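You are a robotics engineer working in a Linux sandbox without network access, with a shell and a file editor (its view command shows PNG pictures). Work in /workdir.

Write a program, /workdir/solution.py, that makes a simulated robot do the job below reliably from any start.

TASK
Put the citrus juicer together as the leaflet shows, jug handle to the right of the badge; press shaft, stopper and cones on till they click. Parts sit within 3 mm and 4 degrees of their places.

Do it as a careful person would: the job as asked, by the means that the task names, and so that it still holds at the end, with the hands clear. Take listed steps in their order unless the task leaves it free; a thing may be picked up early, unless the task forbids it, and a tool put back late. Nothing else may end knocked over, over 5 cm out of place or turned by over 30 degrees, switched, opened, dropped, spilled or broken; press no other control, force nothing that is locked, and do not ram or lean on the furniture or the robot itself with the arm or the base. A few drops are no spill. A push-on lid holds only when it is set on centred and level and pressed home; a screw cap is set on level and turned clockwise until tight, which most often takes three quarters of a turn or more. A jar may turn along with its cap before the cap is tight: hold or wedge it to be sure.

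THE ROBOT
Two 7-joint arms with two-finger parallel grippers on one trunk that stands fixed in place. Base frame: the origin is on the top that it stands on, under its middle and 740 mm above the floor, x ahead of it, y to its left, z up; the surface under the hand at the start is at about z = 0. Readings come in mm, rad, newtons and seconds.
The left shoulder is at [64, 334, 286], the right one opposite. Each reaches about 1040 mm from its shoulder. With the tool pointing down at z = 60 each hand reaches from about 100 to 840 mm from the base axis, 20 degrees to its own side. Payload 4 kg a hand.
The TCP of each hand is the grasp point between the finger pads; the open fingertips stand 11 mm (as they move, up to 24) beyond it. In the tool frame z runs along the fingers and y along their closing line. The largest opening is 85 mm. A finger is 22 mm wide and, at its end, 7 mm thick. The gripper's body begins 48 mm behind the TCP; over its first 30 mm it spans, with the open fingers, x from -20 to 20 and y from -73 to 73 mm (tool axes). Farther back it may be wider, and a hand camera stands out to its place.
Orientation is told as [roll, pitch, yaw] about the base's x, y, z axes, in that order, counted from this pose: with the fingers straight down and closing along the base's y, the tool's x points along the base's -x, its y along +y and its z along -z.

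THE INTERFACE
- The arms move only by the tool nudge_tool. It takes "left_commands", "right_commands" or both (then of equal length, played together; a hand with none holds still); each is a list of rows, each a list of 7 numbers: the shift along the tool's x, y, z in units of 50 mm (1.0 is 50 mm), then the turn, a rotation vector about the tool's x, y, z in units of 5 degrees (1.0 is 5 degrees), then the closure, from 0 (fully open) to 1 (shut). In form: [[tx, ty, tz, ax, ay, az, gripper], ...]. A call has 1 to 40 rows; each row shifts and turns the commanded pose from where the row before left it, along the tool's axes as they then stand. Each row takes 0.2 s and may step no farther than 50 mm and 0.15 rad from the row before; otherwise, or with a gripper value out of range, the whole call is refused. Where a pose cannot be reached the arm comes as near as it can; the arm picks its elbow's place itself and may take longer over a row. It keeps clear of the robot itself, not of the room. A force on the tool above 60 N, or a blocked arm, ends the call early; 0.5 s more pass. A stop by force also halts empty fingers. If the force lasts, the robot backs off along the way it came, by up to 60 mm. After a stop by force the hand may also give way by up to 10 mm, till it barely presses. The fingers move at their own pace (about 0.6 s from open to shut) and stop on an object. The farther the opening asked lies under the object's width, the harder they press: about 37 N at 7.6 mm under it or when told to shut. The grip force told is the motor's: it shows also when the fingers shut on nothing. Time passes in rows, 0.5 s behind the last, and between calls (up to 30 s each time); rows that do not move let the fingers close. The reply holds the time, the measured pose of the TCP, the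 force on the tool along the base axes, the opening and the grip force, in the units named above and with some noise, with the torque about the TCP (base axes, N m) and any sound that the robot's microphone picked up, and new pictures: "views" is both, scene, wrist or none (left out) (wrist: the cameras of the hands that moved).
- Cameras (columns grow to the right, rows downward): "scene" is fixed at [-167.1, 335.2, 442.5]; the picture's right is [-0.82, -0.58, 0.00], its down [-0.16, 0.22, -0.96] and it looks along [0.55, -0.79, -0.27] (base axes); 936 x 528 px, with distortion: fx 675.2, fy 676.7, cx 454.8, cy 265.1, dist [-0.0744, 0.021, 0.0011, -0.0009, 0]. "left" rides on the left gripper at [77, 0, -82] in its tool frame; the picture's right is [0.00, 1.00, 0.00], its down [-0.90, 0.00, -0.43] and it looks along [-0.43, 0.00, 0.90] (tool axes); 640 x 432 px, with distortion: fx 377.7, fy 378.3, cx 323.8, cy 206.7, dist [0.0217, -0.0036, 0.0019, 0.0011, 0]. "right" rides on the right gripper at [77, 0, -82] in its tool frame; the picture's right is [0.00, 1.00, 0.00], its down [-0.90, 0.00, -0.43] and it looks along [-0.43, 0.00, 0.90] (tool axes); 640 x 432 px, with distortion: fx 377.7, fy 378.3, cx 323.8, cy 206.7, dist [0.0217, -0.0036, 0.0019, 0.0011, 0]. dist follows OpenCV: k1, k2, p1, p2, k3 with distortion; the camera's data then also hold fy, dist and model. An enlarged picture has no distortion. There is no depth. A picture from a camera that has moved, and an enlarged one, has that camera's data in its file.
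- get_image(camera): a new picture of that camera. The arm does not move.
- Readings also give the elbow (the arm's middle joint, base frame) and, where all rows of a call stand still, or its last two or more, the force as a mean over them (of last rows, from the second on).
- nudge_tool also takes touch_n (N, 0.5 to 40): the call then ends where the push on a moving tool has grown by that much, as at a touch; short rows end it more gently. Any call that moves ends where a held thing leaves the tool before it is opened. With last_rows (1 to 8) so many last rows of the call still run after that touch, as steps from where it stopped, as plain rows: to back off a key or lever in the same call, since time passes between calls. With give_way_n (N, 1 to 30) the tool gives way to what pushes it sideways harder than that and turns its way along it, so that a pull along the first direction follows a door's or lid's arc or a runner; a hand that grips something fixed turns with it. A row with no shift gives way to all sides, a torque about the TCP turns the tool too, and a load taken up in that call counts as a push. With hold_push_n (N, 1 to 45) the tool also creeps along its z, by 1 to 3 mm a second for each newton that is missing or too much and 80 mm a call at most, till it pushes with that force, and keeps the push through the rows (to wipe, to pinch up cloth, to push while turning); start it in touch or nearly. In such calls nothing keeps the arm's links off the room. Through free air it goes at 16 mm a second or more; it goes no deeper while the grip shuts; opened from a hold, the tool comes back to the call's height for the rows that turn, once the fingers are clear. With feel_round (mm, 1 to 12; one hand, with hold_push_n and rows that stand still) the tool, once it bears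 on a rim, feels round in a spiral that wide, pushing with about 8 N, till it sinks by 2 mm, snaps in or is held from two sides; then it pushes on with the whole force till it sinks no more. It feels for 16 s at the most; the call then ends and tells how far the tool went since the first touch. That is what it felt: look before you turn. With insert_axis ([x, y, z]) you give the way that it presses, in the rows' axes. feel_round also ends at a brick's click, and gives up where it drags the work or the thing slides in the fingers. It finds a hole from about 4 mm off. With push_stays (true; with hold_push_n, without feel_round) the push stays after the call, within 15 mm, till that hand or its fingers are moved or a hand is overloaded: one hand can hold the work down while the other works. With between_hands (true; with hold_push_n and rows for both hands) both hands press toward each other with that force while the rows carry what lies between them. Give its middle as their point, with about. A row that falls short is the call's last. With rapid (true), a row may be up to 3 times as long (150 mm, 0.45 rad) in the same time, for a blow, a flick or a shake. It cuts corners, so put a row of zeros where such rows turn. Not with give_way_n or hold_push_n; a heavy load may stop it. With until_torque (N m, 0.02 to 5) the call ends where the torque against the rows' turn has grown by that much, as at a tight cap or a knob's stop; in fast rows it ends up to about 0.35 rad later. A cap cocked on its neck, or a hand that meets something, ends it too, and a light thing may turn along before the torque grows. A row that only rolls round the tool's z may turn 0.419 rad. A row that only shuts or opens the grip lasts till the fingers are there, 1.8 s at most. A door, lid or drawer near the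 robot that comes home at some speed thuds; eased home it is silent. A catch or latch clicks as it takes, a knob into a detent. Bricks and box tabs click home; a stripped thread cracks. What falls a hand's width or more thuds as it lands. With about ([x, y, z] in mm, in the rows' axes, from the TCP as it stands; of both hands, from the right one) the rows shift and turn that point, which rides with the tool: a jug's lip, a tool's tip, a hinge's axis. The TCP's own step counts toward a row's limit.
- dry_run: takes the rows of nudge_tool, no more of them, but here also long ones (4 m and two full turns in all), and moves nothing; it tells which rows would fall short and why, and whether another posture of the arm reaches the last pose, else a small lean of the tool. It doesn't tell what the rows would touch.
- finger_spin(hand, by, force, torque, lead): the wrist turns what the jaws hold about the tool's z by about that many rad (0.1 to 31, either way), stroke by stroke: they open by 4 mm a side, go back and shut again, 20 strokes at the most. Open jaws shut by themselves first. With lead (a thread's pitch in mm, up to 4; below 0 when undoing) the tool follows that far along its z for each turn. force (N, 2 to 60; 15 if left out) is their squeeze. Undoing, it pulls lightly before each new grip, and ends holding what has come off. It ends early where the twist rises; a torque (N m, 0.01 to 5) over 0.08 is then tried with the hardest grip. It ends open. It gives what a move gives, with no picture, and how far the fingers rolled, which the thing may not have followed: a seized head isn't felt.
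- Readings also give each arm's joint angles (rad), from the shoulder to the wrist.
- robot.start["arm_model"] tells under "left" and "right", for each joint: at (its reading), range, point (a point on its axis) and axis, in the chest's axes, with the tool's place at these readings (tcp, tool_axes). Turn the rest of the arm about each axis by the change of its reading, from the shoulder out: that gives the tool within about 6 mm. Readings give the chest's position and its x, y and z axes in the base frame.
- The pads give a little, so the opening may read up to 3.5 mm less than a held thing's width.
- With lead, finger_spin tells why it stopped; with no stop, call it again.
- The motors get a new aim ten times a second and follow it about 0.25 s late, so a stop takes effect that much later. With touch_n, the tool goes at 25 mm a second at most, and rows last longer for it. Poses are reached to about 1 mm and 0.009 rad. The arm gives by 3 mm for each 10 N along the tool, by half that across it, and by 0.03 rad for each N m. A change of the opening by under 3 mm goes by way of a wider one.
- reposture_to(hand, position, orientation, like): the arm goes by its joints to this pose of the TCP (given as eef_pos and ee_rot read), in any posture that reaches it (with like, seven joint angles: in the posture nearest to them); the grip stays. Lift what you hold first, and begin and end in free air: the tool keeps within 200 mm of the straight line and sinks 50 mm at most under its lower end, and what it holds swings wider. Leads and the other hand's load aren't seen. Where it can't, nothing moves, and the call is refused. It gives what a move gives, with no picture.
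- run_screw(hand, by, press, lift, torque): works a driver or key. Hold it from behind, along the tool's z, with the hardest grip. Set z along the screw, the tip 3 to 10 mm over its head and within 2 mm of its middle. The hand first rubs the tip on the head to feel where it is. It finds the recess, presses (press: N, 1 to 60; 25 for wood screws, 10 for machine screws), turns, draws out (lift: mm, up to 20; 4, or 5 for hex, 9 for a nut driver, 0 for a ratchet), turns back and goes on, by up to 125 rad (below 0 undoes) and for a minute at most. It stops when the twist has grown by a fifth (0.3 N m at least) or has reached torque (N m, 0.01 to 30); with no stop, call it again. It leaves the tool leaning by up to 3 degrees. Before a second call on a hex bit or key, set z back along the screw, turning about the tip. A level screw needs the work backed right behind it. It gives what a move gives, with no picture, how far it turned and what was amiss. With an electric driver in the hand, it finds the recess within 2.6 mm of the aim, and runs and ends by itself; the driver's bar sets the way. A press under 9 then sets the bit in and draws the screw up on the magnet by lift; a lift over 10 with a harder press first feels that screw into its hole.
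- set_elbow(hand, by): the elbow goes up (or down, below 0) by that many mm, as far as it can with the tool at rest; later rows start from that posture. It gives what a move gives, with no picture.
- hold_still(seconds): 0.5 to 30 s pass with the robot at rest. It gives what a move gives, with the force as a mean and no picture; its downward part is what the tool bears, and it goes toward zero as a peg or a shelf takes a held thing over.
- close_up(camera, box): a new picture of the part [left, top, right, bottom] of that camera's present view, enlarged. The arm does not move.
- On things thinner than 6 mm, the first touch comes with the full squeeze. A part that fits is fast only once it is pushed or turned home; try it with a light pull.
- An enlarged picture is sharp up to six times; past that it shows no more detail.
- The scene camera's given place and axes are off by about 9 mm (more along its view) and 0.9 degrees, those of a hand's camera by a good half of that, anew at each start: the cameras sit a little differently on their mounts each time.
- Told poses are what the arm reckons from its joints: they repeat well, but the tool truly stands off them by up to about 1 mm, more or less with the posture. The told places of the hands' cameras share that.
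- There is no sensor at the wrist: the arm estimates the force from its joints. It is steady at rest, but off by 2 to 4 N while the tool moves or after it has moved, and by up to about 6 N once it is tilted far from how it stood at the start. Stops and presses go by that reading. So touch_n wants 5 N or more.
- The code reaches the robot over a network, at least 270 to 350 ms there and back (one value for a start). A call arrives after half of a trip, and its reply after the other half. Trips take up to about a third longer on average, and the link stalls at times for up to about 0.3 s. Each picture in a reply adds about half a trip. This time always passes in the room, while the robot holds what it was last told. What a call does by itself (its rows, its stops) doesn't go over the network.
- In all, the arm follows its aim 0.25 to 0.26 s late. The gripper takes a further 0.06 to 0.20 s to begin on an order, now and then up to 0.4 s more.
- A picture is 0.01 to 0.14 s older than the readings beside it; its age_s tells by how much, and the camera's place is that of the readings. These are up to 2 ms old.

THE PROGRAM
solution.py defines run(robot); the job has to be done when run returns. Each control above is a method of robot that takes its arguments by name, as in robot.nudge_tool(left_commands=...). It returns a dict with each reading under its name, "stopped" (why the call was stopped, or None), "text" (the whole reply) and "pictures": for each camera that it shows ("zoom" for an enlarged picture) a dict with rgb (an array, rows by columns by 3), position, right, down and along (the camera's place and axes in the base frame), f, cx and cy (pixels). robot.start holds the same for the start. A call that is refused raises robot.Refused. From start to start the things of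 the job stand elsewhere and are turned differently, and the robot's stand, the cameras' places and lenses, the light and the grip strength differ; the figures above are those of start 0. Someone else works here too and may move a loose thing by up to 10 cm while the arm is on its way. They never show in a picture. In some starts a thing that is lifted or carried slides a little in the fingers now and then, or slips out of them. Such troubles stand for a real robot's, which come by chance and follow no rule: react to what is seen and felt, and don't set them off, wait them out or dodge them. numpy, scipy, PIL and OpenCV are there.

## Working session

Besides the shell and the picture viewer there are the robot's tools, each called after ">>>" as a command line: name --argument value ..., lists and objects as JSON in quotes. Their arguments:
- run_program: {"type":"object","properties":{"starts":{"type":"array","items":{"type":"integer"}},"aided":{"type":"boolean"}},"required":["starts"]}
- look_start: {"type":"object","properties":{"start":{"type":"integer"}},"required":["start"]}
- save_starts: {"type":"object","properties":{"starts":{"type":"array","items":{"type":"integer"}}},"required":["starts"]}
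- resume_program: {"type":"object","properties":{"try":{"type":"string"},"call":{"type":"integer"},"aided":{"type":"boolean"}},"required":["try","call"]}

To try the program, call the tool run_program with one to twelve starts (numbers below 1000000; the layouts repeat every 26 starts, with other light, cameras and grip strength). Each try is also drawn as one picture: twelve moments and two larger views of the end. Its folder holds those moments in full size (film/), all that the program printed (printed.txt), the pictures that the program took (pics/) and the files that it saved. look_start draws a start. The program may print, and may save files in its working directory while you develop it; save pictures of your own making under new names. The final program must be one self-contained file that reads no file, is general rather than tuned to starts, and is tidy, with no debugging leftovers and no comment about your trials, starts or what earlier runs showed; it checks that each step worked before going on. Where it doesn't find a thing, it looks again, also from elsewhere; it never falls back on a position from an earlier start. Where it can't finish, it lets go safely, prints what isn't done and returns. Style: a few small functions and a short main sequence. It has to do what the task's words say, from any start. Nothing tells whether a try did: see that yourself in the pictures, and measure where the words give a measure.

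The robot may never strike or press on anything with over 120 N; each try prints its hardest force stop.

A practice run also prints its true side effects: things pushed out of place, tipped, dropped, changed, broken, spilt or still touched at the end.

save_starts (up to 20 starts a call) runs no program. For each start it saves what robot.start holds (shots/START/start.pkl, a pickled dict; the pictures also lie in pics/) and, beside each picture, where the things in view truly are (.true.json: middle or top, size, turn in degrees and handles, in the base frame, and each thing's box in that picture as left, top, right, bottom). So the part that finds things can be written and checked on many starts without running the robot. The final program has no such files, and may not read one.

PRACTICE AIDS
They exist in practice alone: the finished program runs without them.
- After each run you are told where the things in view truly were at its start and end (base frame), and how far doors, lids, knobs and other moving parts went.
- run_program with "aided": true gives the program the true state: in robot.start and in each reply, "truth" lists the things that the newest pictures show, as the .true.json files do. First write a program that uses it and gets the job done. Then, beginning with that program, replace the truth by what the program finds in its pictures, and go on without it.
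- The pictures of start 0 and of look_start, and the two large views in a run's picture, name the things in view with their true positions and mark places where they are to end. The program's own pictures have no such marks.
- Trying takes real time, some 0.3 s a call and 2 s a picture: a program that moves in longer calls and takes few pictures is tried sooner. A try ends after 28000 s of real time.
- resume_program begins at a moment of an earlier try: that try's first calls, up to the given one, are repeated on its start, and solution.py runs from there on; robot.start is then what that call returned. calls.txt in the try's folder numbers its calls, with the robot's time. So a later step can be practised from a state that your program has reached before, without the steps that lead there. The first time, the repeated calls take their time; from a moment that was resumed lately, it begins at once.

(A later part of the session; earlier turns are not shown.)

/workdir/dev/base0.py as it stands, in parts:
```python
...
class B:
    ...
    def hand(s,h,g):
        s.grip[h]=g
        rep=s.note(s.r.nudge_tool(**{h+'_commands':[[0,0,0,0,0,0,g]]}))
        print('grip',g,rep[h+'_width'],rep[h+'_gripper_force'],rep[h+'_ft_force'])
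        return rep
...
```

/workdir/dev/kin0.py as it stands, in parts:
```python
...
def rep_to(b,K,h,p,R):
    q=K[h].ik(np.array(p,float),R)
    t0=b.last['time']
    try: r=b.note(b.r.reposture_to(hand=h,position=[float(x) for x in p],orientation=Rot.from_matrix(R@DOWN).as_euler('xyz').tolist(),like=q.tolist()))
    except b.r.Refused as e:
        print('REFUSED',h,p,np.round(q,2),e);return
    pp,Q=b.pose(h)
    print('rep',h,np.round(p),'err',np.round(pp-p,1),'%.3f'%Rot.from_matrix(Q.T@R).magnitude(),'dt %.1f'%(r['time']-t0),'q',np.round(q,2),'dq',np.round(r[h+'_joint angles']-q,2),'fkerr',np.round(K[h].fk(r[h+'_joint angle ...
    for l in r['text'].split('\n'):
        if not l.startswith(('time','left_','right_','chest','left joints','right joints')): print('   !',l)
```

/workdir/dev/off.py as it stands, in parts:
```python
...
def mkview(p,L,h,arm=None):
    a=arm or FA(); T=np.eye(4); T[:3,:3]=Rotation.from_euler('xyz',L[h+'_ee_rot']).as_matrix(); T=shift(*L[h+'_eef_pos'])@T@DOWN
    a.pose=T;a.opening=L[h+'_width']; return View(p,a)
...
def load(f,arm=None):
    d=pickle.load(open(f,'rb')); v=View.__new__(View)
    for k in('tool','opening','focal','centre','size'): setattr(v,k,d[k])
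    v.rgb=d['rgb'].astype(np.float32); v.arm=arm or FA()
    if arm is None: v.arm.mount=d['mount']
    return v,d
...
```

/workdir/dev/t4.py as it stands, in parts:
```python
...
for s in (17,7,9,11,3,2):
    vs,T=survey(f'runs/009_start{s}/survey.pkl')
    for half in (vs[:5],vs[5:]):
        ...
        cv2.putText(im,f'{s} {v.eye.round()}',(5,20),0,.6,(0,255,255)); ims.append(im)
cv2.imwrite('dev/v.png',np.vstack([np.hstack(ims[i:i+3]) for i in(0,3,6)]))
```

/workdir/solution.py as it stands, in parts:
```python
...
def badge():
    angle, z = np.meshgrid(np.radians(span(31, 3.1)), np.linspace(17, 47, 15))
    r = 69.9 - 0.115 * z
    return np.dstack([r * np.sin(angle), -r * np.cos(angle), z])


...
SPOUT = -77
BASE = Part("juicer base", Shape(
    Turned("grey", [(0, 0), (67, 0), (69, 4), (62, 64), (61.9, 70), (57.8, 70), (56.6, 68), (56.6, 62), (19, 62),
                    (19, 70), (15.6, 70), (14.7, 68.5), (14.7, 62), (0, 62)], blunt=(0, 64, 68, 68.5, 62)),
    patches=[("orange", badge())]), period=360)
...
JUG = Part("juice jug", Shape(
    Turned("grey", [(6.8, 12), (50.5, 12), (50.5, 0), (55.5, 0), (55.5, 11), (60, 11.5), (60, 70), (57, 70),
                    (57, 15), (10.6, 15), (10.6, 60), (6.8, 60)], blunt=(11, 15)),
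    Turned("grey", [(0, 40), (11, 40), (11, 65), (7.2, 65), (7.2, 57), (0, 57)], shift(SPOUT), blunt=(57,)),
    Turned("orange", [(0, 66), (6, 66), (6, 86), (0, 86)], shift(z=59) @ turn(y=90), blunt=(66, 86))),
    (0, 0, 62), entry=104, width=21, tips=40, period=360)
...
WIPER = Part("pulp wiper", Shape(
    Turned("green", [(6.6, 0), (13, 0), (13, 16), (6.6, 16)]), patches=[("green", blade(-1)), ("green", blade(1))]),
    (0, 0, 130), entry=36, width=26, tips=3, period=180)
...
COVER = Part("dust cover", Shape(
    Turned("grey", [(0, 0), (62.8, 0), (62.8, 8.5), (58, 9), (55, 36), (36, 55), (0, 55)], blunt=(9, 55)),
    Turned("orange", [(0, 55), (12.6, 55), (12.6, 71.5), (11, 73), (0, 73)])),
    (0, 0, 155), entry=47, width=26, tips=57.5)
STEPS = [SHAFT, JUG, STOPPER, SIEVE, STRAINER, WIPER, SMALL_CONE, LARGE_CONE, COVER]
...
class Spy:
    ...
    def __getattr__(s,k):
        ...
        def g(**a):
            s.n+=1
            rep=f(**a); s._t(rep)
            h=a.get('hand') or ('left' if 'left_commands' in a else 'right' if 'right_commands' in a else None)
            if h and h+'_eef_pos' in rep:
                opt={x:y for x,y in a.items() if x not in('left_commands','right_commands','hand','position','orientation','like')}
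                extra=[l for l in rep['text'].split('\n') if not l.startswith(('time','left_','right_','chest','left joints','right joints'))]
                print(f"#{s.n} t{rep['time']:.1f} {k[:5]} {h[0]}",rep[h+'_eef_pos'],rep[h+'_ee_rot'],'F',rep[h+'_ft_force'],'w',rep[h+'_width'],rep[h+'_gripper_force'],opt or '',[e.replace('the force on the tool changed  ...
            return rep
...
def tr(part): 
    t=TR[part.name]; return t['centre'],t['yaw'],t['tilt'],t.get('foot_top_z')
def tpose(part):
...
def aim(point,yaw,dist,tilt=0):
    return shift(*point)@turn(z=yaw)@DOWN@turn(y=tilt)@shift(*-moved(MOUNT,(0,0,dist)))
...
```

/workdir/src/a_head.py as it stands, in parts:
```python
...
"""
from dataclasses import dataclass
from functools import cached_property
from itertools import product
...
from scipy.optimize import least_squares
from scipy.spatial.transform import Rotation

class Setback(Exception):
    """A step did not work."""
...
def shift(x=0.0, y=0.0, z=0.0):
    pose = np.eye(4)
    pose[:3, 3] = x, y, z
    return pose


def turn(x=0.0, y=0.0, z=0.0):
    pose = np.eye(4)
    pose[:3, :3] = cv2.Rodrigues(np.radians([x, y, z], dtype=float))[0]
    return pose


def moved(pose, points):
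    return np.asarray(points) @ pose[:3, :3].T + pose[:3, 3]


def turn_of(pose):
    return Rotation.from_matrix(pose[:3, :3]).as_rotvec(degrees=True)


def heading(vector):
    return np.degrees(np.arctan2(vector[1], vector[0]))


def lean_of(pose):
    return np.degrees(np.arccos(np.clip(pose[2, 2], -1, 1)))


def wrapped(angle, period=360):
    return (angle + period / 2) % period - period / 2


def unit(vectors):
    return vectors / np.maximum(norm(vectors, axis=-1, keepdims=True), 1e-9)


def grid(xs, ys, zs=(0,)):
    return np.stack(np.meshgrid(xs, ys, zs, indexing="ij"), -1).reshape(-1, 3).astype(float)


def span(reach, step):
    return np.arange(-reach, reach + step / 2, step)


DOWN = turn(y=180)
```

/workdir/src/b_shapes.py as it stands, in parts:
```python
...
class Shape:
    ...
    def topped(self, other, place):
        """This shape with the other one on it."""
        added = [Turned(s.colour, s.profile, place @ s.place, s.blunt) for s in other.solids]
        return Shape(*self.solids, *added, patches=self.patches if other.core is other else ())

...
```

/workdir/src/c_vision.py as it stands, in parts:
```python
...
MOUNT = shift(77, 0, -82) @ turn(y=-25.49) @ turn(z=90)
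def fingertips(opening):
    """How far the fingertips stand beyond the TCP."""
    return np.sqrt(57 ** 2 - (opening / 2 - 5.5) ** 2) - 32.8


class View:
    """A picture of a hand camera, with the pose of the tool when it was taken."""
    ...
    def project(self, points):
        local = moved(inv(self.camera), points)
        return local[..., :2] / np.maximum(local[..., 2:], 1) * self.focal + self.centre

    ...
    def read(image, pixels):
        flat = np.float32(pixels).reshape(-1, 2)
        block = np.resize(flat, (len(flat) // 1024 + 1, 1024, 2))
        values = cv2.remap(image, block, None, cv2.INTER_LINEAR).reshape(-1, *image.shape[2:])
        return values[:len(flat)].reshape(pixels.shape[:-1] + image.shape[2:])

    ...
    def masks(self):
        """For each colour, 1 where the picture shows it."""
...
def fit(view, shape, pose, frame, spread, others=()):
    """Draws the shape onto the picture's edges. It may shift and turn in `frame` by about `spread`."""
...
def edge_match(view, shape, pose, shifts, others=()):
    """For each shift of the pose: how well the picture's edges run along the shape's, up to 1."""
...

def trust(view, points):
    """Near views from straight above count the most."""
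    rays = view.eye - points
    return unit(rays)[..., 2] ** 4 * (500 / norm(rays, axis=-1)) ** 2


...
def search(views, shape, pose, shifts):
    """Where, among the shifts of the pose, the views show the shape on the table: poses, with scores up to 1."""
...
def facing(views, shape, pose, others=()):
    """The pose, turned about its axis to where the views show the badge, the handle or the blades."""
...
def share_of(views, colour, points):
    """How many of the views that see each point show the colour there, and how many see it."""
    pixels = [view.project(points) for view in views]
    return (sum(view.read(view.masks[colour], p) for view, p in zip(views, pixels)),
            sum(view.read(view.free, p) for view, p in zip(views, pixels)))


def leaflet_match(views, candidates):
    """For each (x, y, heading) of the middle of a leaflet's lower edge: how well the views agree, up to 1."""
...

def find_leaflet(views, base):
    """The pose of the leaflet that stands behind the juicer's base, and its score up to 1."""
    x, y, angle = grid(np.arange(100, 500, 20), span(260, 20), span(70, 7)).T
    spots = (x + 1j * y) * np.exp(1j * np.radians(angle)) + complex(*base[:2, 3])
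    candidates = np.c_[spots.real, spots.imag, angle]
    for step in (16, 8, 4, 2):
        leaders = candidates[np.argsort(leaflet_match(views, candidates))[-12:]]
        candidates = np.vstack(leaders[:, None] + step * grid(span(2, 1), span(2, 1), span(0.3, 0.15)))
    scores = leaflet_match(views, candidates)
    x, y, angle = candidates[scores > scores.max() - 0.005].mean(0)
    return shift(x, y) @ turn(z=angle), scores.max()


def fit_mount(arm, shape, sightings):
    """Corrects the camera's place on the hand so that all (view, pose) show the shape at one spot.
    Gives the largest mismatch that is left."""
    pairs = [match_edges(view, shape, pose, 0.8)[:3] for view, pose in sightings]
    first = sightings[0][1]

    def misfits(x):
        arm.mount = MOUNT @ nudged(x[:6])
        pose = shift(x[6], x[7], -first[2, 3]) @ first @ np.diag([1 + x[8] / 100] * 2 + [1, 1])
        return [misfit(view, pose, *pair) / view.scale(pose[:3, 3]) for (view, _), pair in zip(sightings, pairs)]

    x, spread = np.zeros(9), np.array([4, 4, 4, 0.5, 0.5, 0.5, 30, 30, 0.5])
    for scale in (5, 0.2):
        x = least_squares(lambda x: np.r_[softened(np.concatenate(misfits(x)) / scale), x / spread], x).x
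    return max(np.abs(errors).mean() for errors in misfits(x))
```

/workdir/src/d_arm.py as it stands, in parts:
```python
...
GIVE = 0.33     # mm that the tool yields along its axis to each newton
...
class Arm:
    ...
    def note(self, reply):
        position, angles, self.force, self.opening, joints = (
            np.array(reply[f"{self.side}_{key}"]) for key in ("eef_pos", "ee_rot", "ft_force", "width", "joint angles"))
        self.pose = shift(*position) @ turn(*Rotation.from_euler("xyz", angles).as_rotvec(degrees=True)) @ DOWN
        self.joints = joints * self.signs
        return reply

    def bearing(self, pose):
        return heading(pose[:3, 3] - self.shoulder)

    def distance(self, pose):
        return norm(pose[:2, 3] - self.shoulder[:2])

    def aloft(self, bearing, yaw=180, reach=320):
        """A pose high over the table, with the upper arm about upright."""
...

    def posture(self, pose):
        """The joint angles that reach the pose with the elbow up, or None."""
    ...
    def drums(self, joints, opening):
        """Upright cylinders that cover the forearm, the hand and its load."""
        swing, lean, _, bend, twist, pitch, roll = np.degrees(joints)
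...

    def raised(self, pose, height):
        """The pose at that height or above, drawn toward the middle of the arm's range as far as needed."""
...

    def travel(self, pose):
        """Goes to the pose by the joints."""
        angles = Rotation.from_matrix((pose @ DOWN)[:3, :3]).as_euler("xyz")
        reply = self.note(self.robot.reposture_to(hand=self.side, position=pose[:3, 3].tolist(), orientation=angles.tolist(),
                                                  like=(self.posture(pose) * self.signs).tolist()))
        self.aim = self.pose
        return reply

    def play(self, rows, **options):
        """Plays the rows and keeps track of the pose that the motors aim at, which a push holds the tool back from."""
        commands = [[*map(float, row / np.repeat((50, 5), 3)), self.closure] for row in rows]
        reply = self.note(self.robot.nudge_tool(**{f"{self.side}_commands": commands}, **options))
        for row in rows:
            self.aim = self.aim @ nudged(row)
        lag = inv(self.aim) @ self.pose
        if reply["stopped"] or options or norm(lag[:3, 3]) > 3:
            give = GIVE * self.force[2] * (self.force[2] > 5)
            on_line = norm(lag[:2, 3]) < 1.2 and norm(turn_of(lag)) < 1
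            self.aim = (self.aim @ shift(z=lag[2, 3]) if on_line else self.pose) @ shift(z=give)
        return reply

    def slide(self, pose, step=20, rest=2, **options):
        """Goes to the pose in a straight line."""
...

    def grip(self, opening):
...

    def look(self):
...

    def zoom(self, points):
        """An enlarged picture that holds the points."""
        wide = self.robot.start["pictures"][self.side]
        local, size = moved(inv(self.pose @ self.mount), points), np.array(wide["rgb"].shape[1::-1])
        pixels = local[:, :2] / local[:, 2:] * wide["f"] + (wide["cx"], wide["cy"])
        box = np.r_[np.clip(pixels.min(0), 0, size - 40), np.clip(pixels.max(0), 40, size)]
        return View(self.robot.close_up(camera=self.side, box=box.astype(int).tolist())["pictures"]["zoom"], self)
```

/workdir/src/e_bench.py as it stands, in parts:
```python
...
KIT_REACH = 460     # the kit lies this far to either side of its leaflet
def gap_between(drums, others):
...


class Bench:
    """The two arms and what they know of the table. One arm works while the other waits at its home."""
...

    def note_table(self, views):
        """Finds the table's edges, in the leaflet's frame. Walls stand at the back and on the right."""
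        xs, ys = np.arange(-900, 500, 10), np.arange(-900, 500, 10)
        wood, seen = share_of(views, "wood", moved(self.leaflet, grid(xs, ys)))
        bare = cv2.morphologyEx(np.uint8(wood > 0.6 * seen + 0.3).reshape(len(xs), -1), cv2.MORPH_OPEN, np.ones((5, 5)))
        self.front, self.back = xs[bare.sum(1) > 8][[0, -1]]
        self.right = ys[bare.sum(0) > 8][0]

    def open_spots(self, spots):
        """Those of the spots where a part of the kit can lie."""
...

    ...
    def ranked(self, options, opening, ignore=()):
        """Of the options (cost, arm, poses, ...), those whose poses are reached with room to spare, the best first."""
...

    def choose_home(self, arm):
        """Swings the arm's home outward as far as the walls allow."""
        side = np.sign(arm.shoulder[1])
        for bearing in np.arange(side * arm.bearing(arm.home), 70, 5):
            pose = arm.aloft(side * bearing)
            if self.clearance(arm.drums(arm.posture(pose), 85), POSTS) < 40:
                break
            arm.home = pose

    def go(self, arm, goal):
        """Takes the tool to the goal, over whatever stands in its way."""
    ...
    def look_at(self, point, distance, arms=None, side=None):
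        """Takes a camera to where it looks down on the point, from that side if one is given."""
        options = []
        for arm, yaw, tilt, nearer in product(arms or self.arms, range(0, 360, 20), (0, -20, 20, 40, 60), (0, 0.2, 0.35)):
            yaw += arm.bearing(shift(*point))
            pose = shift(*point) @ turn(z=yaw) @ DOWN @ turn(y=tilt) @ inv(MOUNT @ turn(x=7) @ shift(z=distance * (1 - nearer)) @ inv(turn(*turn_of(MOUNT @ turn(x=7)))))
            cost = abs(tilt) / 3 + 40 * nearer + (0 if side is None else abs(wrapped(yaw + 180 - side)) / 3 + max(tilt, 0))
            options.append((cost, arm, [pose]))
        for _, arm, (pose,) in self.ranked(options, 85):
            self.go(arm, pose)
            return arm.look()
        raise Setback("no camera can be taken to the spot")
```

```bash
cd /workdir && python - <<'EOF'
s=open('src/e_bench.py').read()
a=s.index("            pose = shift(*point) @ turn(z=yaw)"); b=s.index("            cost = abs(tilt) / 3")
s=s[:a]+'''            sight = MOUNT[:3, 3] + distance * (1 - nearer) * np.array([-0.31, 0, 0.95])
            pose = shift(*point) @ turn(z=yaw) @ DOWN @ turn(y=tilt) @ shift(*-sight)
'''+s[b:]
open('src/e_bench.py','w').write(s)
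s=open('src/a_head.py').read()
s=s.replace("import dataclass\n","import dataclass, replace\n").replace("from scipy.spatial.transform","from scipy.spatial.distance import cdist\nfrom scipy.spatial.transform")
s=s.replace('''def heading(''','''def is_near(pose, other, mm, degrees):
    change = inv(pose) @ other
    return norm(change[:3, 3]) < mm and norm(turn_of(change)) < degrees


def heading(''')
open('src/a_head.py','w').write(s)
s=open('src/c_vision.py').read()
s=s.replace('''def trust(''','''def track(view, shape, pose, shifts, spread, others=()):
    """Fits the shape, beginning with the shift of the pose that suits the picture best."""
    pose = shift(*shifts[edge_match(view, shape, pose, shifts, others).argmax()]) @ pose
    return fit(view, shape, pose, shift(*pose[:3, 3]), spread, others)


def trust(''')
open('src/c_vision.py','w').write(s)
s=open('src/d_arm.py').read()
a=s.index("    def zoom(")
s=s[:a]+'''    def zoom(self, shape, pose, margin=6):
        """An enlarged picture of the shape."""
        wide = self.robot.start["pictures"][self.side]
        local, size = moved(inv(self.pose @ self.mount) @ pose, shape.hull), np.array(wide["rgb"].shape[1::-1])
        low, high = ((local[:, :2] + m) / local[:, 2:] * wide["f"] + (wide["cx"], wide["cy"]) for m in (-margin, margin))
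        box = np.r_[np.clip(low.min(0), 0, size - 40), np.clip(high.max(0), 40, size)]
        return View(self.robot.close_up(camera=self.side, box=box.astype(int).tolist())["pictures"]["zoom"], self)


'''
s=s.replace('''        self.aim = self.pose
        return reply
''','''        self.aim = self.pose
        if reply["stopped"]:
            raise Setback(reply["stopped"])
''')
open('src/d_arm.py','w').write(s)
EOF
cat > src/f_find.py <<'EOF'
# ---------------------------------------------------------------- finding things

TABLE = grid(np.arange(-150, 800, 6), span(1300, 6))
NEARBY = grid(span(9, 0.75), span(9, 0.75))


def sweep(arm, reach):
    """Pictures all round, from high above the hand's starting place."""
    poses = [arm.aloft(arm.bearing(arm.home), yaw, reach) for yaw in range(36, 360, 72)]
    for pose in poses[::-1] if arm.posture(poses[0])[6] * arm.joints[6] < 0 else poses:
        arm.travel(pose)
        yield arm.look()


def take_stock(bench, views, parts, spots):
    """Notes where among the spots the views show these parts. The clearest finds claim their places first."""
    wood, seen = share_of(views, "wood", spots + (0, 0, 8))
    finds = [(score, part, pose) for part in parts
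             for pose, score in search(views, part.shape.core, shift(), spots[seen - wood > 0.5])]
    taken = {part: pose for part, pose in bench.places.items() if part not in parts}
    for score, part, pose in sorted(finds, key=lambda find: -find[0]):
        gaps = [gap_between(part.shape.core.drums(pose), other.shape.drums(place)) for other, place in taken.items()]
        if score > 0.42 and part not in taken and min(gaps, default=0) > -10:
            taken[part] = bench.places[part] = facing(views, part.shape, pose)[0] if part.period else pose
    return all(part in taken for part in parts)


def spots_near(bench, pose, reach):
    return bench.open_spots(TABLE[norm(TABLE[:, :2] - pose[:2, 3], axis=1) < reach])


def kit_spots(bench):
    return bench.open_spots(TABLE[np.abs(moved(inv(bench.leaflet), TABLE)[:, 1]) < KIT_REACH])


def hunt(bench, part):
    """Looks for a part: first round the place where it was last, then from spot after spot over the kit."""
    last = bench.places.pop(part, None)
    rounds = [] if last is None else [(last[:3, 3] * (1, 1, 0), spots_near(bench, last, 200))]
    rounds += [(point, kit_spots(bench)) for point in moved(bench.leaflet, grid((-280, -120), (0, 280, -280)))]
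    views = []
    for point, spots in rounds:
        views.append(bench.look_at(point, 460))
        if take_stock(bench, views, [part], spots):
            return
    raise Setback(f"the {part.name} is nowhere to be seen")


def measure(bench, part):
    """Refines the part's place with an enlarged picture, and gives that picture."""
    view = bench.arm.zoom(part.shape, bench.places[part])
    pose, support = track(view, part.shape, bench.places[part], NEARBY, (2, 2, 0, 0, 0, 2 * bool(part.period)))
    if support < 0.55:
        raise Setback(f"the {part.name} is not where it was")
    bench.places[part] = pose
    return view


def calibration_poses(bench, arm, part):
    """Poses from which the camera sees the part from all sides, near and far."""
    top = shift(*bench.places[part][:2, 3], part.shape.top) @ turn(z=arm.bearing(bench.places[part]))
    poses = [top @ turn(z=yaw) @ DOWN @ shift(x, y, -z) for yaw, x, y, z in (
        (40, 0, 0, 50), (80, 0, 70, 170), (140, 0, -25, 50), (180, -60, -50, 170), (220, 0, 25, 50), (280, 0, -70, 170), (320, 0, 0, 50))]
    return [pose for pose in poses if bench.ranked([(0, arm, [pose])], 120)]


def calibrate(bench, arm):
    """Works out how the camera sits on the hand."""
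    choices = {part: calibration_poses(bench, arm, part) for part in bench.places}
    part = max(choices, key=lambda part: len(choices[part]) + part.shape.core.radius / 30 - (part is COVER))
    shape, place, sightings = part.shape.core, bench.places[part], []
    for pose in choices[part]:
        bench.go(arm, pose)
        view = arm.zoom(shape, place, 15)
        sightings.append((view, track(view, shape, place, grid(span(27, 1), span(27, 1)), (3, 3, 5, 0.5, 0.5, 0))[0]))
    if fit_mount(arm, shape, sightings) > 0.6:
        arm.mount = MOUNT
        hunt(bench, part)
        raise Setback("the camera's pictures do not agree")


def find_badge(bench):
    """Measures how the base is turned, from the side of its badge."""
    for _ in range(5):
        place = bench.places[bench.juicer]
        view = bench.look_at(moved(place, (0, -35, 45)), 290, [bench.arm], side=heading(-place[:, 1]))
        turned, score = facing([view], BASE.shape, place)
        bench.places[bench.juicer] = turned if score > 0.3 else place @ turn(z=100)
        if score > 0.6 and unit(moved(inv(turned), view.eye)[:2])[1] < -0.8:
            return measure(bench, bench.juicer)
    raise Setback("the badge is nowhere to be seen")


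def survey(bench):
    """Finds the juicer's base, the leaflet, the walls and the parts."""
    views = []
    for reach in (320, 430):
        views += [view for arm in bench.arms for view in sweep(arm, reach)]
        if take_stock(bench, views, [bench.juicer], TABLE):
            bench.leaflet, score = find_leaflet(views, bench.places[bench.juicer])
            if score > 0.5:
                break
    else:
        raise Setback("the juicer's base or its leaflet is nowhere to be seen")
    bench.note_table(views)
    take_stock(bench, views, STEPS, kit_spots(bench))
    for arm in bench.arms:
        bench.choose_home(arm)
    bench.arm, first = sorted(bench.arms, key=lambda arm: -abs(np.log(arm.distance(bench.places[bench.juicer]) / 390)))
    calibrate(bench, first)
    take_stock(bench, views, [bench.juicer] + STEPS, kit_spots(bench))
    find_badge(bench)
    bench.juicer_seen_by = first
    for part in STEPS:
        if part not in bench.places:
            hunt(bench, part)


EOF
cat > src/g_job.py <<'EOF'
# ---------------------------------------------------------------- handling the parts

def grasps(bench, part, arm):
    """Ways to take the part, as (tilt, pose of the tool in the part's frame)."""
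    outward = arm.bearing(bench.places[part]) - heading(bench.places[part][:, 0])
    for tilt, yaw in product((0, -12, 12, -24, 24, 36, 48), outward + np.arange(0, 360, 15)):
        if part is not WIPER or abs(wrapped(yaw, 180)) < 20:
            height = part.tips + 11 * np.abs(turn(y=tilt)[2, :3]).sum()
            yield tilt, turn(z=yaw) @ shift(0, part.rim, height) @ DOWN @ turn(y=tilt) @ shift(z=11 - fingertips(part.width))


def approach(part, tool):
    """The poses from which the hand looks at the part, hovers over it and grips it."""
    depth = part.shape.top - part.tips
    return [tool @ shift(z=-depth - back) for back in (130, 15, -depth)]


def insertions(bench, part, arm, hold):
    """The arm's ways to bring the part, held like this, onto the juicer; the best first."""
    seats = [bench.places[bench.juicer] @ shift(*part.seat) @ turn(z=yaw) for yaw in np.arange(0, 360, part.period or 20)]
    options = [(0, arm, [shift(z=part.entry + 25) @ seat @ inv(hold), seat @ inv(hold)], seat) for seat in seats
               if not part.rim or (inv(bench.places[bench.juicer]) @ seat @ inv(hold))[0, 3] > -30]
    return bench.ranked(options, part.width + 15, [bench.juicer, part])


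def free_places(bench, part, arms):
    """Open places on the table that one of these arms reaches with ease, the nearest first."""
    places = [shift(*spot) for spot in moved(bench.leaflet, grid(np.arange(bench.front + 120, 0, 30), span(360, 30)))]
    things, footprint = bench.things([part]), np.array([[0, 0, 30, part.shape.radius, 30]])
    places = [place for place in places if any(290 < arm.distance(place) < 640 for arm in arms)
              and gap_between(footprint + np.r_[place[:3, 3], 0, 0], things) > 35]
    return sorted(places, key=lambda place: norm(place[:2, 3] - bench.places[part][:2, 3]))


def set_down_place(bench, part, arm, hold, places):
    for place in places:
        poses = [place @ turn(z=arm.bearing(place) + yaw - heading(inv(hold)[:, 1])) for yaw in range(0, 360, 30)]
        options = [(0, arm, approach(part, pose @ inv(hold)) + [shift(z=40) @ pose @ inv(hold)], pose) for pose in poses]
        for *_, pose in bench.ranked(options, part.width + 20, [part]):
            return pose


def plan(bench, part):
    """The arm and the grasp for the part; and a place on the table, if it has to be taken anew from there."""
    upright = inv(next(grasps(bench, part, bench.arm))[1])
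    fitters = [arm for arm in bench.arms if any(insertions(bench, part, arm, upright @ turn(z=yaw)) for yaw in (0, 120, 240))]
    options = [(abs(tilt) + 60 * (tilt != 0 or arm not in fitters), arm, approach(part, bench.places[part] @ grasp), tilt, grasp)
               for arm in bench.arms for tilt, grasp in grasps(bench, part, arm)]
    for _, arm, _, tilt, grasp in bench.ranked(options, part.width + 20, [part]):
        if not tilt and arm in fitters:
            if insertions(bench, part, arm, inv(grasp)):
                return arm, grasp, None
        elif (stopover := set_down_place(bench, part, arm, inv(grasp), free_places(bench, part, fitters))) is not None:
            return arm, grasp, stopover
    raise Setback(f"the {part.name} is out of reach")


def pick(bench, part, arm, grasp):
    planned = bench.places[part] @ grasp
    bench.go(arm, approach(part, planned)[0])
    if not take_stock(bench, [arm.look()], [part], spots_near(bench, bench.places[part], 130)):
        hunt(bench, part)
    if not is_near(planned, bench.places[part] @ grasp, 20, 20):
        raise Setback(f"the {part.name} has moved")
    measure(bench, part)
    arm.grip(part.width + 20)
    arm.slide(approach(part, bench.places[part] @ grasp)[1], step=5, touch_n=12)
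    measure(bench, part)
    arm.slide(bench.places[part] @ grasp, step=5, touch_n=10)
    if not is_near(arm.pose, bench.places[part] @ grasp, 2.5, 2):
        raise Setback(f"the fingers do not get round the {part.name}")
    arm.grip(0)
    if not max(part.width - 4, 1) < arm.opening < part.width + 3:
        raise Setback(f"the fingers missed the {part.name}")
    arm.load, arm.hold = part, inv(grasp)
    arm.hold = inv(measure(bench, part).tool) @ bench.places[part]
    check_hold(arm)
    arm.slide(arm.raised(arm.aim, arm.aim[2, 3] + 40), step=10)


def check_hold(arm):
    part = arm.load
    if arm.opening < max(part.width - 4, 1):
        raise Setback(f"the {part.name} has slipped out")
    view = arm.zoom(part.shape, arm.pose @ arm.hold)
    pose, support = fit(view, part.shape, view.tool @ arm.hold, view.tool @ shift(z=15), (2, 1, 2, 3, 3, 3))
    return inv(view.tool) @ pose


def release(arm):
    part = arm.load
    arm.slide(shift(z=GIVE * max(arm.force[2], 0)) @ arm.aim)
    arm.grip(part.width + 12)
    arm.load = None
    arm.slide(approach(part, arm.aim)[1], step=10)


def set_down(bench, arm, place):
    tool = place @ inv(arm.hold)
    bench.go(arm, shift(z=40) @ tool)
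    check_hold(arm)
    arm.slide(shift(z=-6) @ tool, step=3, rest=0, touch_n=7)
    bench.places[arm.load] = place
    release(arm)


def insert(bench, arm):
    part = arm.load
    _, _, (above, target), seat = insertions(bench, part, arm, arm.hold)[0]
    bench.go(arm, above)
    check_hold(arm)
    arm.slide(shift(z=part.entry + 8) @ target)
    heard = arm.slide(shift(z=-8) @ target, step=3, rest=0, touch_n=8)["text"]
    if arm.pose[2, 3] - target[2, 3] > 3:
        heard += arm.play(np.zeros((5, 6)), hold_push_n=10, feel_round=4)["text"]
    if part.clicks and "snap" not in heard:
        heard += arm.play(np.zeros((8, 6)), hold_push_n=25)["text"]
    if abs(arm.pose[2, 3] - target[2, 3]) > 4 or part.clicks and "snap" not in heard:
        raise Setback(f"the {part.name} does not go home")
    release(arm)
    return seat


def look_at_juicer(bench, arm):
    bench.look_at(moved(bench.places[bench.juicer], (0, 0, bench.juicer.shape.top)), 230, [arm])
    bench.juicer_seen_by = arm
    return measure(bench, bench.juicer)


def add_part(bench, part):
    for _ in range(8):
        try:
            arm, grasp, stopover = plan(bench, part)
            if arm.mount is MOUNT:
                calibrate(bench, arm)
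            if stopover is None and bench.juicer_seen_by is not arm:
                look_at_juicer(bench, arm)
            pick(bench, part, arm, grasp)
            if stopover is not None:
                set_down(bench, arm, stopover)
                continue
            seat = insert(bench, arm)
            del bench.places[part]
            before, bench.juicer.shape = bench.juicer.shape, bench.juicer.shape.topped(part.shape, shift(*part.seat))
            view = look_at_juicer(bench, arm)
            fit(view, part.shape, seat, seat, (2, 2, 3, 2, 2, 3 * bool(part.period)), [(before, bench.places[bench.juicer])])
            return
        except Setback as why:
            print(why)
            if bench.arm.load: 
                raise


def run(robot):
    bench = Bench(robot)
    survey(bench)
    for part in STEPS:
        add_part(bench, part)
    bench.go(bench.arm, bench.arm.home)
EOF
cat > dev/dbg.py <<'EOF'

# ---- development wrappers (not part of the final program)
import pickle, time, sys, builtins, traceback
np.set_printoptions(suppress=True,precision=1,linewidth=220)
TR={}; _LOG=[]; _ST={'n':0,'depth':0}; _F=[]
def log(*a):
    if not _F: _F.append(open('log.txt','w'))
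    builtins.print(' '*_ST['depth'],*a,file=_F[0],flush=True)
def print(*a): log('PRINT',*a); builtins.print(f"#{_ST['n']}",*a)
class Spy:
    def __init__(s,r): s._r=r; s.start=r.start; s.Refused=r.Refused; s._t(r.start)
    def _t(s,rep):
        for t in rep.get('truth') or []:
            o=TR.get(t['name']); TR[t['name']]=t
            if o and t['name']!=_ST.get('held') and (norm(np.subtract(o['centre'],t['centre']))>4 or abs(o['tilt']-t['tilt'])>5): log('TRUTH moved',t['name'],o['centre'],o['yaw'],'->',t['centre'],t['yaw'],t['tilt'])
            if t['name']==_ST.get('held') and _ST.get('open'): _ST['held']=None
    def __getattr__(s,k):
        f=getattr(s._r,k)
        def g(**a):
            _ST['n']+=1
            try: rep=f(**a)
            except s.Refused as e: log('REFUSED',k,e); raise
            s._t(rep)
            h=a.get('hand') or ('left' if 'left_commands' in a else 'right' if 'right_commands' in a else None)
            if h and h+'_eef_pos' in rep:
                if h+'_commands' in a:
                    _ST['open']=a[h+'_commands'][-1][6]<1
                    if not _ST['open']: _ST['held']=_ST.get('part')
                opt={x:y for x,y in a.items() if x not in('left_commands','right_commands','hand','position','orientation','like')}
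                extra=[l for l in rep['text'].split('\n') if not l.startswith(('time','left_','right_','chest','left joints','right joints'))]
                if 'like' in a and np.abs(np.subtract(a['like'],rep[h+'_joint angles'])).max()>.3: extra.append(f"POSTURE {np.round(a['like'],2).tolist()} {rep[h+'_joint angles']}")
                log(f"#{_ST['n']} t{rep['time']:.0f} {k[:3]} {h[0]}",rep[h+'_eef_pos'],np.degrees(rep[h+'_ee_rot']),'F',rep[h+'_ft_force'],'w',rep[h+'_width'],rep[h+'_gripper_force'],opt or '',[e.replace('the force on the tool changed by as much as was asked; the commanded pose now lies on the row\'s line, as far along as the tool got','TOUCH') for e in extra] or '')
            return rep
        return g
def tr(name):
    t=TR.get(name); return t and (t['centre'],t['yaw'],t['tilt'],t.get('foot_top_z'))
def ps(p): return f'{p[:3,3]} {turn_of(p)}'
def shape_name(sh):
    return next((p.name for p in STEPS if sh in(p.shape,p.shape.core)),'juicer base')
_vinit=View.__init__
def _v(self,picture,arm):
    _vinit(self,picture,arm); self.n=_ST['n']
    d={k:x for k,x in self.__dict__.items() if k in('tool','opening','focal','centre','size')}
    pickle.dump(dict(d,mount=arm.mount,side=arm.side,T=dict(TR),wide='dist' in picture),open(f'v{self.n:03d}.pkl','wb'))
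    cv2.imwrite(f'v{self.n:03d}.png',np.uint8(np.round(self.rgb[...,::-1])))
View.__init__=_v
def _wrap(name,show=None,owner=None):
    f=getattr(owner,name) if owner else globals().get(name)
    if f is None: return
    def g(*a,**k):
        if not show:
            log('>',name,*[x.name if isinstance(x,Part) else x.side for x in a if isinstance(x,(Part,Arm))]); _ST['depth']+=1
            if name=='add_part': _ST['part']=a[1].name
        t=time.process_time()
        try: r=f(*a,**k)
        finally:
            if not show: _ST['depth']-=1
        if show: log(name,show(r,*a,**k),'(%.1fs)'%(time.process_time()-t))
        return r
    if owner: setattr(owner,name,g)
    else: globals()[name]=g
def _fit(r,view,shape,pose,frame,spread,others=()):
    pickle.dump((view.n,shape_name(shape),len(shape.solids),pose,r[0],frame,spread,view.arm.mount),open('fits.pkl','ab'))
    return f'v{view.n} {shape_name(shape)} {ps(r[0])} d {ps(inv(pose)@r[0])} sup {r[1]:.2f} e {edge_match(view,shape,r[0],np.zeros((1,3)),others)[0]:.2f} T {tr(shape_name(shape))}'
_wrap('fit',_fit)
def _search(r,views,shape,pose,*a):
    t=TR.get(shape_name(shape))
    return f'v{views[-1].n} {shape_name(shape)} '+' | '.join(f"{p[:2,3]} {s:.2f} err {norm(p[:2,3]-t['centre'][:2]) if t else -1:.0f}" for p,s in sorted(r,key=lambda x:-x[1])[:2])
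_wrap('search',_search)
_wrap('facing',lambda r,views,shape,*a:f'{heading(r[0][:,0]):.1f} {r[1]:.2f} T {tr(shape_name(shape))}')
_wrap('fit_mount',lambda r,arm,shape,s:f'{arm.side} {shape_name(shape)} {len(s)} views res {r:.2f} {(inv(MOUNT)@arm.mount)[:3,3]} {turn_of(inv(MOUNT)@arm.mount).round(2).tolist()}')
_wrap('find_leaflet',lambda r,*a:f"{ps(r[0]@shift(96.5))} {r[1]:.2f} T {tr('juicer leaflet')}")
_wrap('plan',lambda r,b,p:f"{r[0].side} tilt {180-lean_of(r[1]):.0f} r {r[0].distance(b.places[p]):.0f} stopover {None if r[2] is None else r[2][:2,3]}")
_wrap('note_table',lambda r,b,*a:f'{b.front} {b.back} {b.right}',Bench)
_wrap('choose_home',lambda r,b,a:f'{a.side} {a.bearing(a.home):.0f}',Bench)
for _n in 'add_part hunt calibrate find_badge pick check_hold set_down insert look_at_juicer release recover'.split(): _wrap(_n)
_run=run
def run(robot):
    t=time.process_time()
    try: _run(Spy(robot))
    except Exception as e: log(traceback.format_exc()); print('CRASH',repr(e))
    log('cpu %.0f'%(time.process_time()-t))
    b=TR.get('juicer base')
    if b:
        B=shift(*b['centre'][:2])@turn(z=b['yaw']); bad=[]
        for p in STEPS:
            t=TR.get(p.name)
            if not t: continue
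            d=moved(inv(B),t['centre'])-p.seat-(5.7*(p is JUG),0,p.shape.top/2); y=wrapped(t['yaw']-b['yaw'],p.period) if p.period else 0
            log('END',p.name,d,y,t['tilt'])
            if norm(d)>2.5 or abs(y)>2 or t['tilt']>2: bad.append(p.name.split()[-1]+f' {norm(d):.1f} {y:.0f} {t["tilt"]}')
        print('BAD' if bad else 'ALL GOOD',bad[:2])
EOF
cat > dev/mk.sh <<'EOF'
#!/bin/bash
# builds solution.py from src + the given development files
cd /workdir; cat src/[a-y]_*.py "$@" > solution.py; python -m py_compile solution.py
EOF
dev/mk.sh dev/dbg.py; cat > dev/t5.py <<'EOF'
exec(open('dev/off.py').read())
class R: pass
for f in sorted(glob.glob('runs/009_*/survey.pkl')):
    vs,T=survey(f); t0=time.time(); r=R(); r.start=pickle.load(open(f"shots/{f.split('start')[1].split('/')[0]}/start.pkl",'rb'))
    b=Bench(r); ok=take_stock(b,vs,[b.juicer],TABLE); t1=time.time()
    b.leaflet,s=find_leaflet(vs,b.places[b.juicer]); t2=time.time(); b.note_table(vs); take_stock(b,vs,STEPS,kit_spots(b))
    for a in b.arms: b.choose_home(a)
    tr=T['juicer leaflet']; d=inv(shift(*tr['centre'][:2])@turn(z=tr['yaw']+90)@shift(-96.5))@b.leaflet
    print(f[9:16],ok,'%.2f'%s,d[:2,3],'%.1f'%heading(d[:,0]),b.front,b.back,b.right,[round(a.bearing(a.home)) for a in b.arms],'%.1f %.1f %.1f'%(t1-t0,t2-t1,time.time()-t2),
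      [(round(norm(b.places[p][:2,3]-T[p.name]['centre'][:2])),)+((round(wrapped(heading(b.places[p][:,0])-T[p.name]['yaw'],p.period)),) if p.period else ()) if p in b.places else None for p in [b.juicer]+STEPS])
    o='';t0=time.time()
    for p in STEPS:
        if p not in b.places: b.places[p]=shift(*T[p.name]['centre'][:2]) if p.name in T else shift(343,-1061)
    for p in STEPS:
        for _ in range(3):
            try: a,g,st=plan(b,p)
            except Setback as e: o+=str(e); break
            b.arm=a; o+=f" {a.side[0]}{180-lean_of(g):.0f}@{a.distance(b.places[p]):.0f}"
            if st is None: break
            o+=f'>{norm(st[:2,3]-b.places[p][:2,3]):.0f}>'; b.places[p]=st
        del b.places[p]; b.juicer.shape=b.juicer.shape.topped(p.shape,shift(*p.seat)); o+=' |'
    print('    ',o,'%.1f'%(time.time()-t0))
EOF
python dev/t5.py
```

```text
Traceback (most recent call last):
  File "/workdir/dev/t5.py", line 8, in <module>
    tr=T['juicer leaflet']; d=inv(shift(*tr['centre'][:2])@turn(z=tr['yaw']+90)@shift(-96.5))@b.leaflet
       ~^^^^^^^^^^^^^^^^^^
KeyError: 'juicer leaflet'
```

```bash
cd /workdir && sed -i "s/tr=T\['juicer leaflet'\]/tr=T.get('juicer leaflet',dict(centre=[629,-660],yaw=-90))/" dev/t5.py && python dev/t5.py
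```

```text
start0/ True 0.53 [12.5  11.67] 0.2 -620 200 -580 [67, -72] 2.4 0.4 3.1 [(9, -12), (11,), (9, 4), (14,), (7,), (13,), (9, -12), (11,), None, (12,)]
      r0@341 | r0@588 | r24@851>244> r0@615 | r0@230 | r0@386 | r0@500 | r12@224>91> r0@314 | r12@784>153> r0@631 | r12@693>61> r0@632 | 1.6
start11 True 0.80 [ 4.34 -4.04] 0.2 -600 190 -530 [66, -46] 2.4 0.5 3.3 [(4, -3), (12,), (10, 11), (3,), (9,), (10,), (4, -2), (11,), (5,), (4,)]
      r0@515 | r0@350 | r0@405 | r0@369 | r0@542 | r0@440 | r0@617 | r0@528 | r0@251 | 1.7
start14 True 0.64 [ 6.86 57.69] 3.9 -650 210 -650 [69, -67] 2.2 0.4 3.7 [(14, -4), (7,), (8, -6), (9,), (2,), (10,), (12, 1), (4,), (15,), (14,)]
      r0@402 | r0@372 | r12@201>197> r0@298 | r0@285 | r0@299 | r0@380 | r0@367 | r0@602 | r0@496 | 1.9
start17 True 0.55 [-11.14  71.93] -15.6 -720 350 -700 [67, -20] 2.4 0.5 3.8 [(11, 88), None, (11, 1), (16,), (12,), (6,), (12, -12), (2,), (11,), (11,)]
      r0@478 | l0@494 |the spout stopper is out of reach | r0@509 | r0@666 | r24@478>101> r0@561 | l0@351 | r0@320 | r0@347 | 1.7
start2/ True 0.78 [2.04 0.72] -0.0 -600 190 -550 [-36, -65] 2.4 0.4 2.9 [(1, 1), (9,), (8, -1), (4,), (1,), (6,), (2, -1), (6,), (0,), (2,)]
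      r0@312 | l24@796>445> l12@528>0> l12@528>0> | r0@457 | r0@280 | r0@566 | r0@406 | r0@427 | r0@573 | r0@441 | 3.8
start3/ True 0.72 [-1.31  2.08] 0.7 -590 200 -550 [68, 1] 2.2 0.4 3.0 [(7, 1), (3,), (8, 1), (4,), (5,), (5,), (6, 0), (7,), (6,), (6,)]
      l0@294 | l0@465 | r0@674 | l0@186 | l0@337 | l0@363 | l12@486>91> l0@402 | r0@420 | r0@375 | 1.7
start5/ True 0.40 [ -3.54 -91.23] -1.5 -590 180 -560 [70, -90] 2.3 0.4 2.5 [(5, 0), (7,), (9, -2), (3,), (2,), (8,), (1, -1), (7,), (8,), (8,)]
      r0@451 | r0@633 | r0@566 | r0@301 | r0@417 | r24@559>42> r0@531 | r24@168>126> r0@291 | r36@864>228> r0@639 | r0@674 | 1.3
start7/ True 0.66 [-5.19  1.95] 0.3 -590 190 -530 [-38, -69] 2.4 0.4 3.4 [(7, 2), None, (8, -4), (4,), (17,), (8,), (8, 1), (16,), (10,), (7,)]
      r0@292 | l24@778>520> l24@559>0> l24@559>0> | r0@404>391> l0@528 | l0@473 | l0@261 | l0@590 | l12@547>11> l12@545>0> l12@545>0> | r0@572 | r0@437 | 3.9
start8/ True 0.75 [1.3 1.3] 0.4 -590 200 -630 [65, -70] 2.2 0.4 2.8 [(2, 5), (2,), (7, 6), (1,), (3,), (6,), (3, 0), (4,), (8,), (2,)]
      r12@167>172> r0@295 | r12@196>104> r0@298 | r0@483 | r0@231 | r0@359 |the pulp wiper is out of reach | r0@506 | r0@578 | r0@646 | 1.7
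start9/ True 0.81 [ 1.21 -4.68] 0.8 -600 200 -590 [-33, -68] 2.4 0.4 3.0 [(2, -1), (1,), (10, -1), (3,), (4,), (3,), (3, 0), (3,), (6,), (6,)]
      r12@578>68> r0@524 | r0@288 | r0@433 | r0@244 | r0@418 | r0@402 | r0@501 | r0@537 | r0@415 | 1.7
```

```bash
cd /workdir && cat > dev/t6.py <<'EOF'
exec(open('dev/off.py').read())
ims=[]
for s in (14,17,5,0):
    vs,T=survey(f'runs/009_start{s}/survey.pkl'); tr=T.get('juicer leaflet',dict(centre=[629,-660],yaw=-90))
    Lt=shift(*tr['centre'][:2])@turn(z=tr['yaw']+90)@shift(-96.5)
    L,sc=find_leaflet(vs,shift(*T['juicer base']['centre'][:2])); print(s,sc,leaflet_match(vs,np.array([[*Lt[:2,3],heading(Lt[:,0])]])))
    P=grid([0],span(210,30),np.arange(0,266,53)); P[:,0]+=.52*P[:,2]
    for v in sorted(vs,key=lambda v:-v.read(v.free,v.project(moved(Lt,P))).sum())[:3]:
        im=np.uint8(v.rgb[...,::-1]*(.6+.6*v.masks['grey'][...,None])).copy()
        for X,c in((Lt,(0,255,0)),(L,(0,0,255))):
            for u in v.project(moved(X,P)): cv2.circle(im,tuple(np.int32(u).tolist()),2,c,-1)
        ims.append(im)
cv2.imwrite('dev/v.png',cv2.resize(np.vstack([np.hstack(ims[i:i+3]) for i in(0,3,6,9)]),None,fx=.7,fy=.7))
EOF
python dev/t6.py
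```

```text
14 0.6389164384269994 [0.44]
17 0.55109589929333 [0.51]
5 0.40556008940447746 [0.26]
0 0.5259102392941607 [0.28]
```

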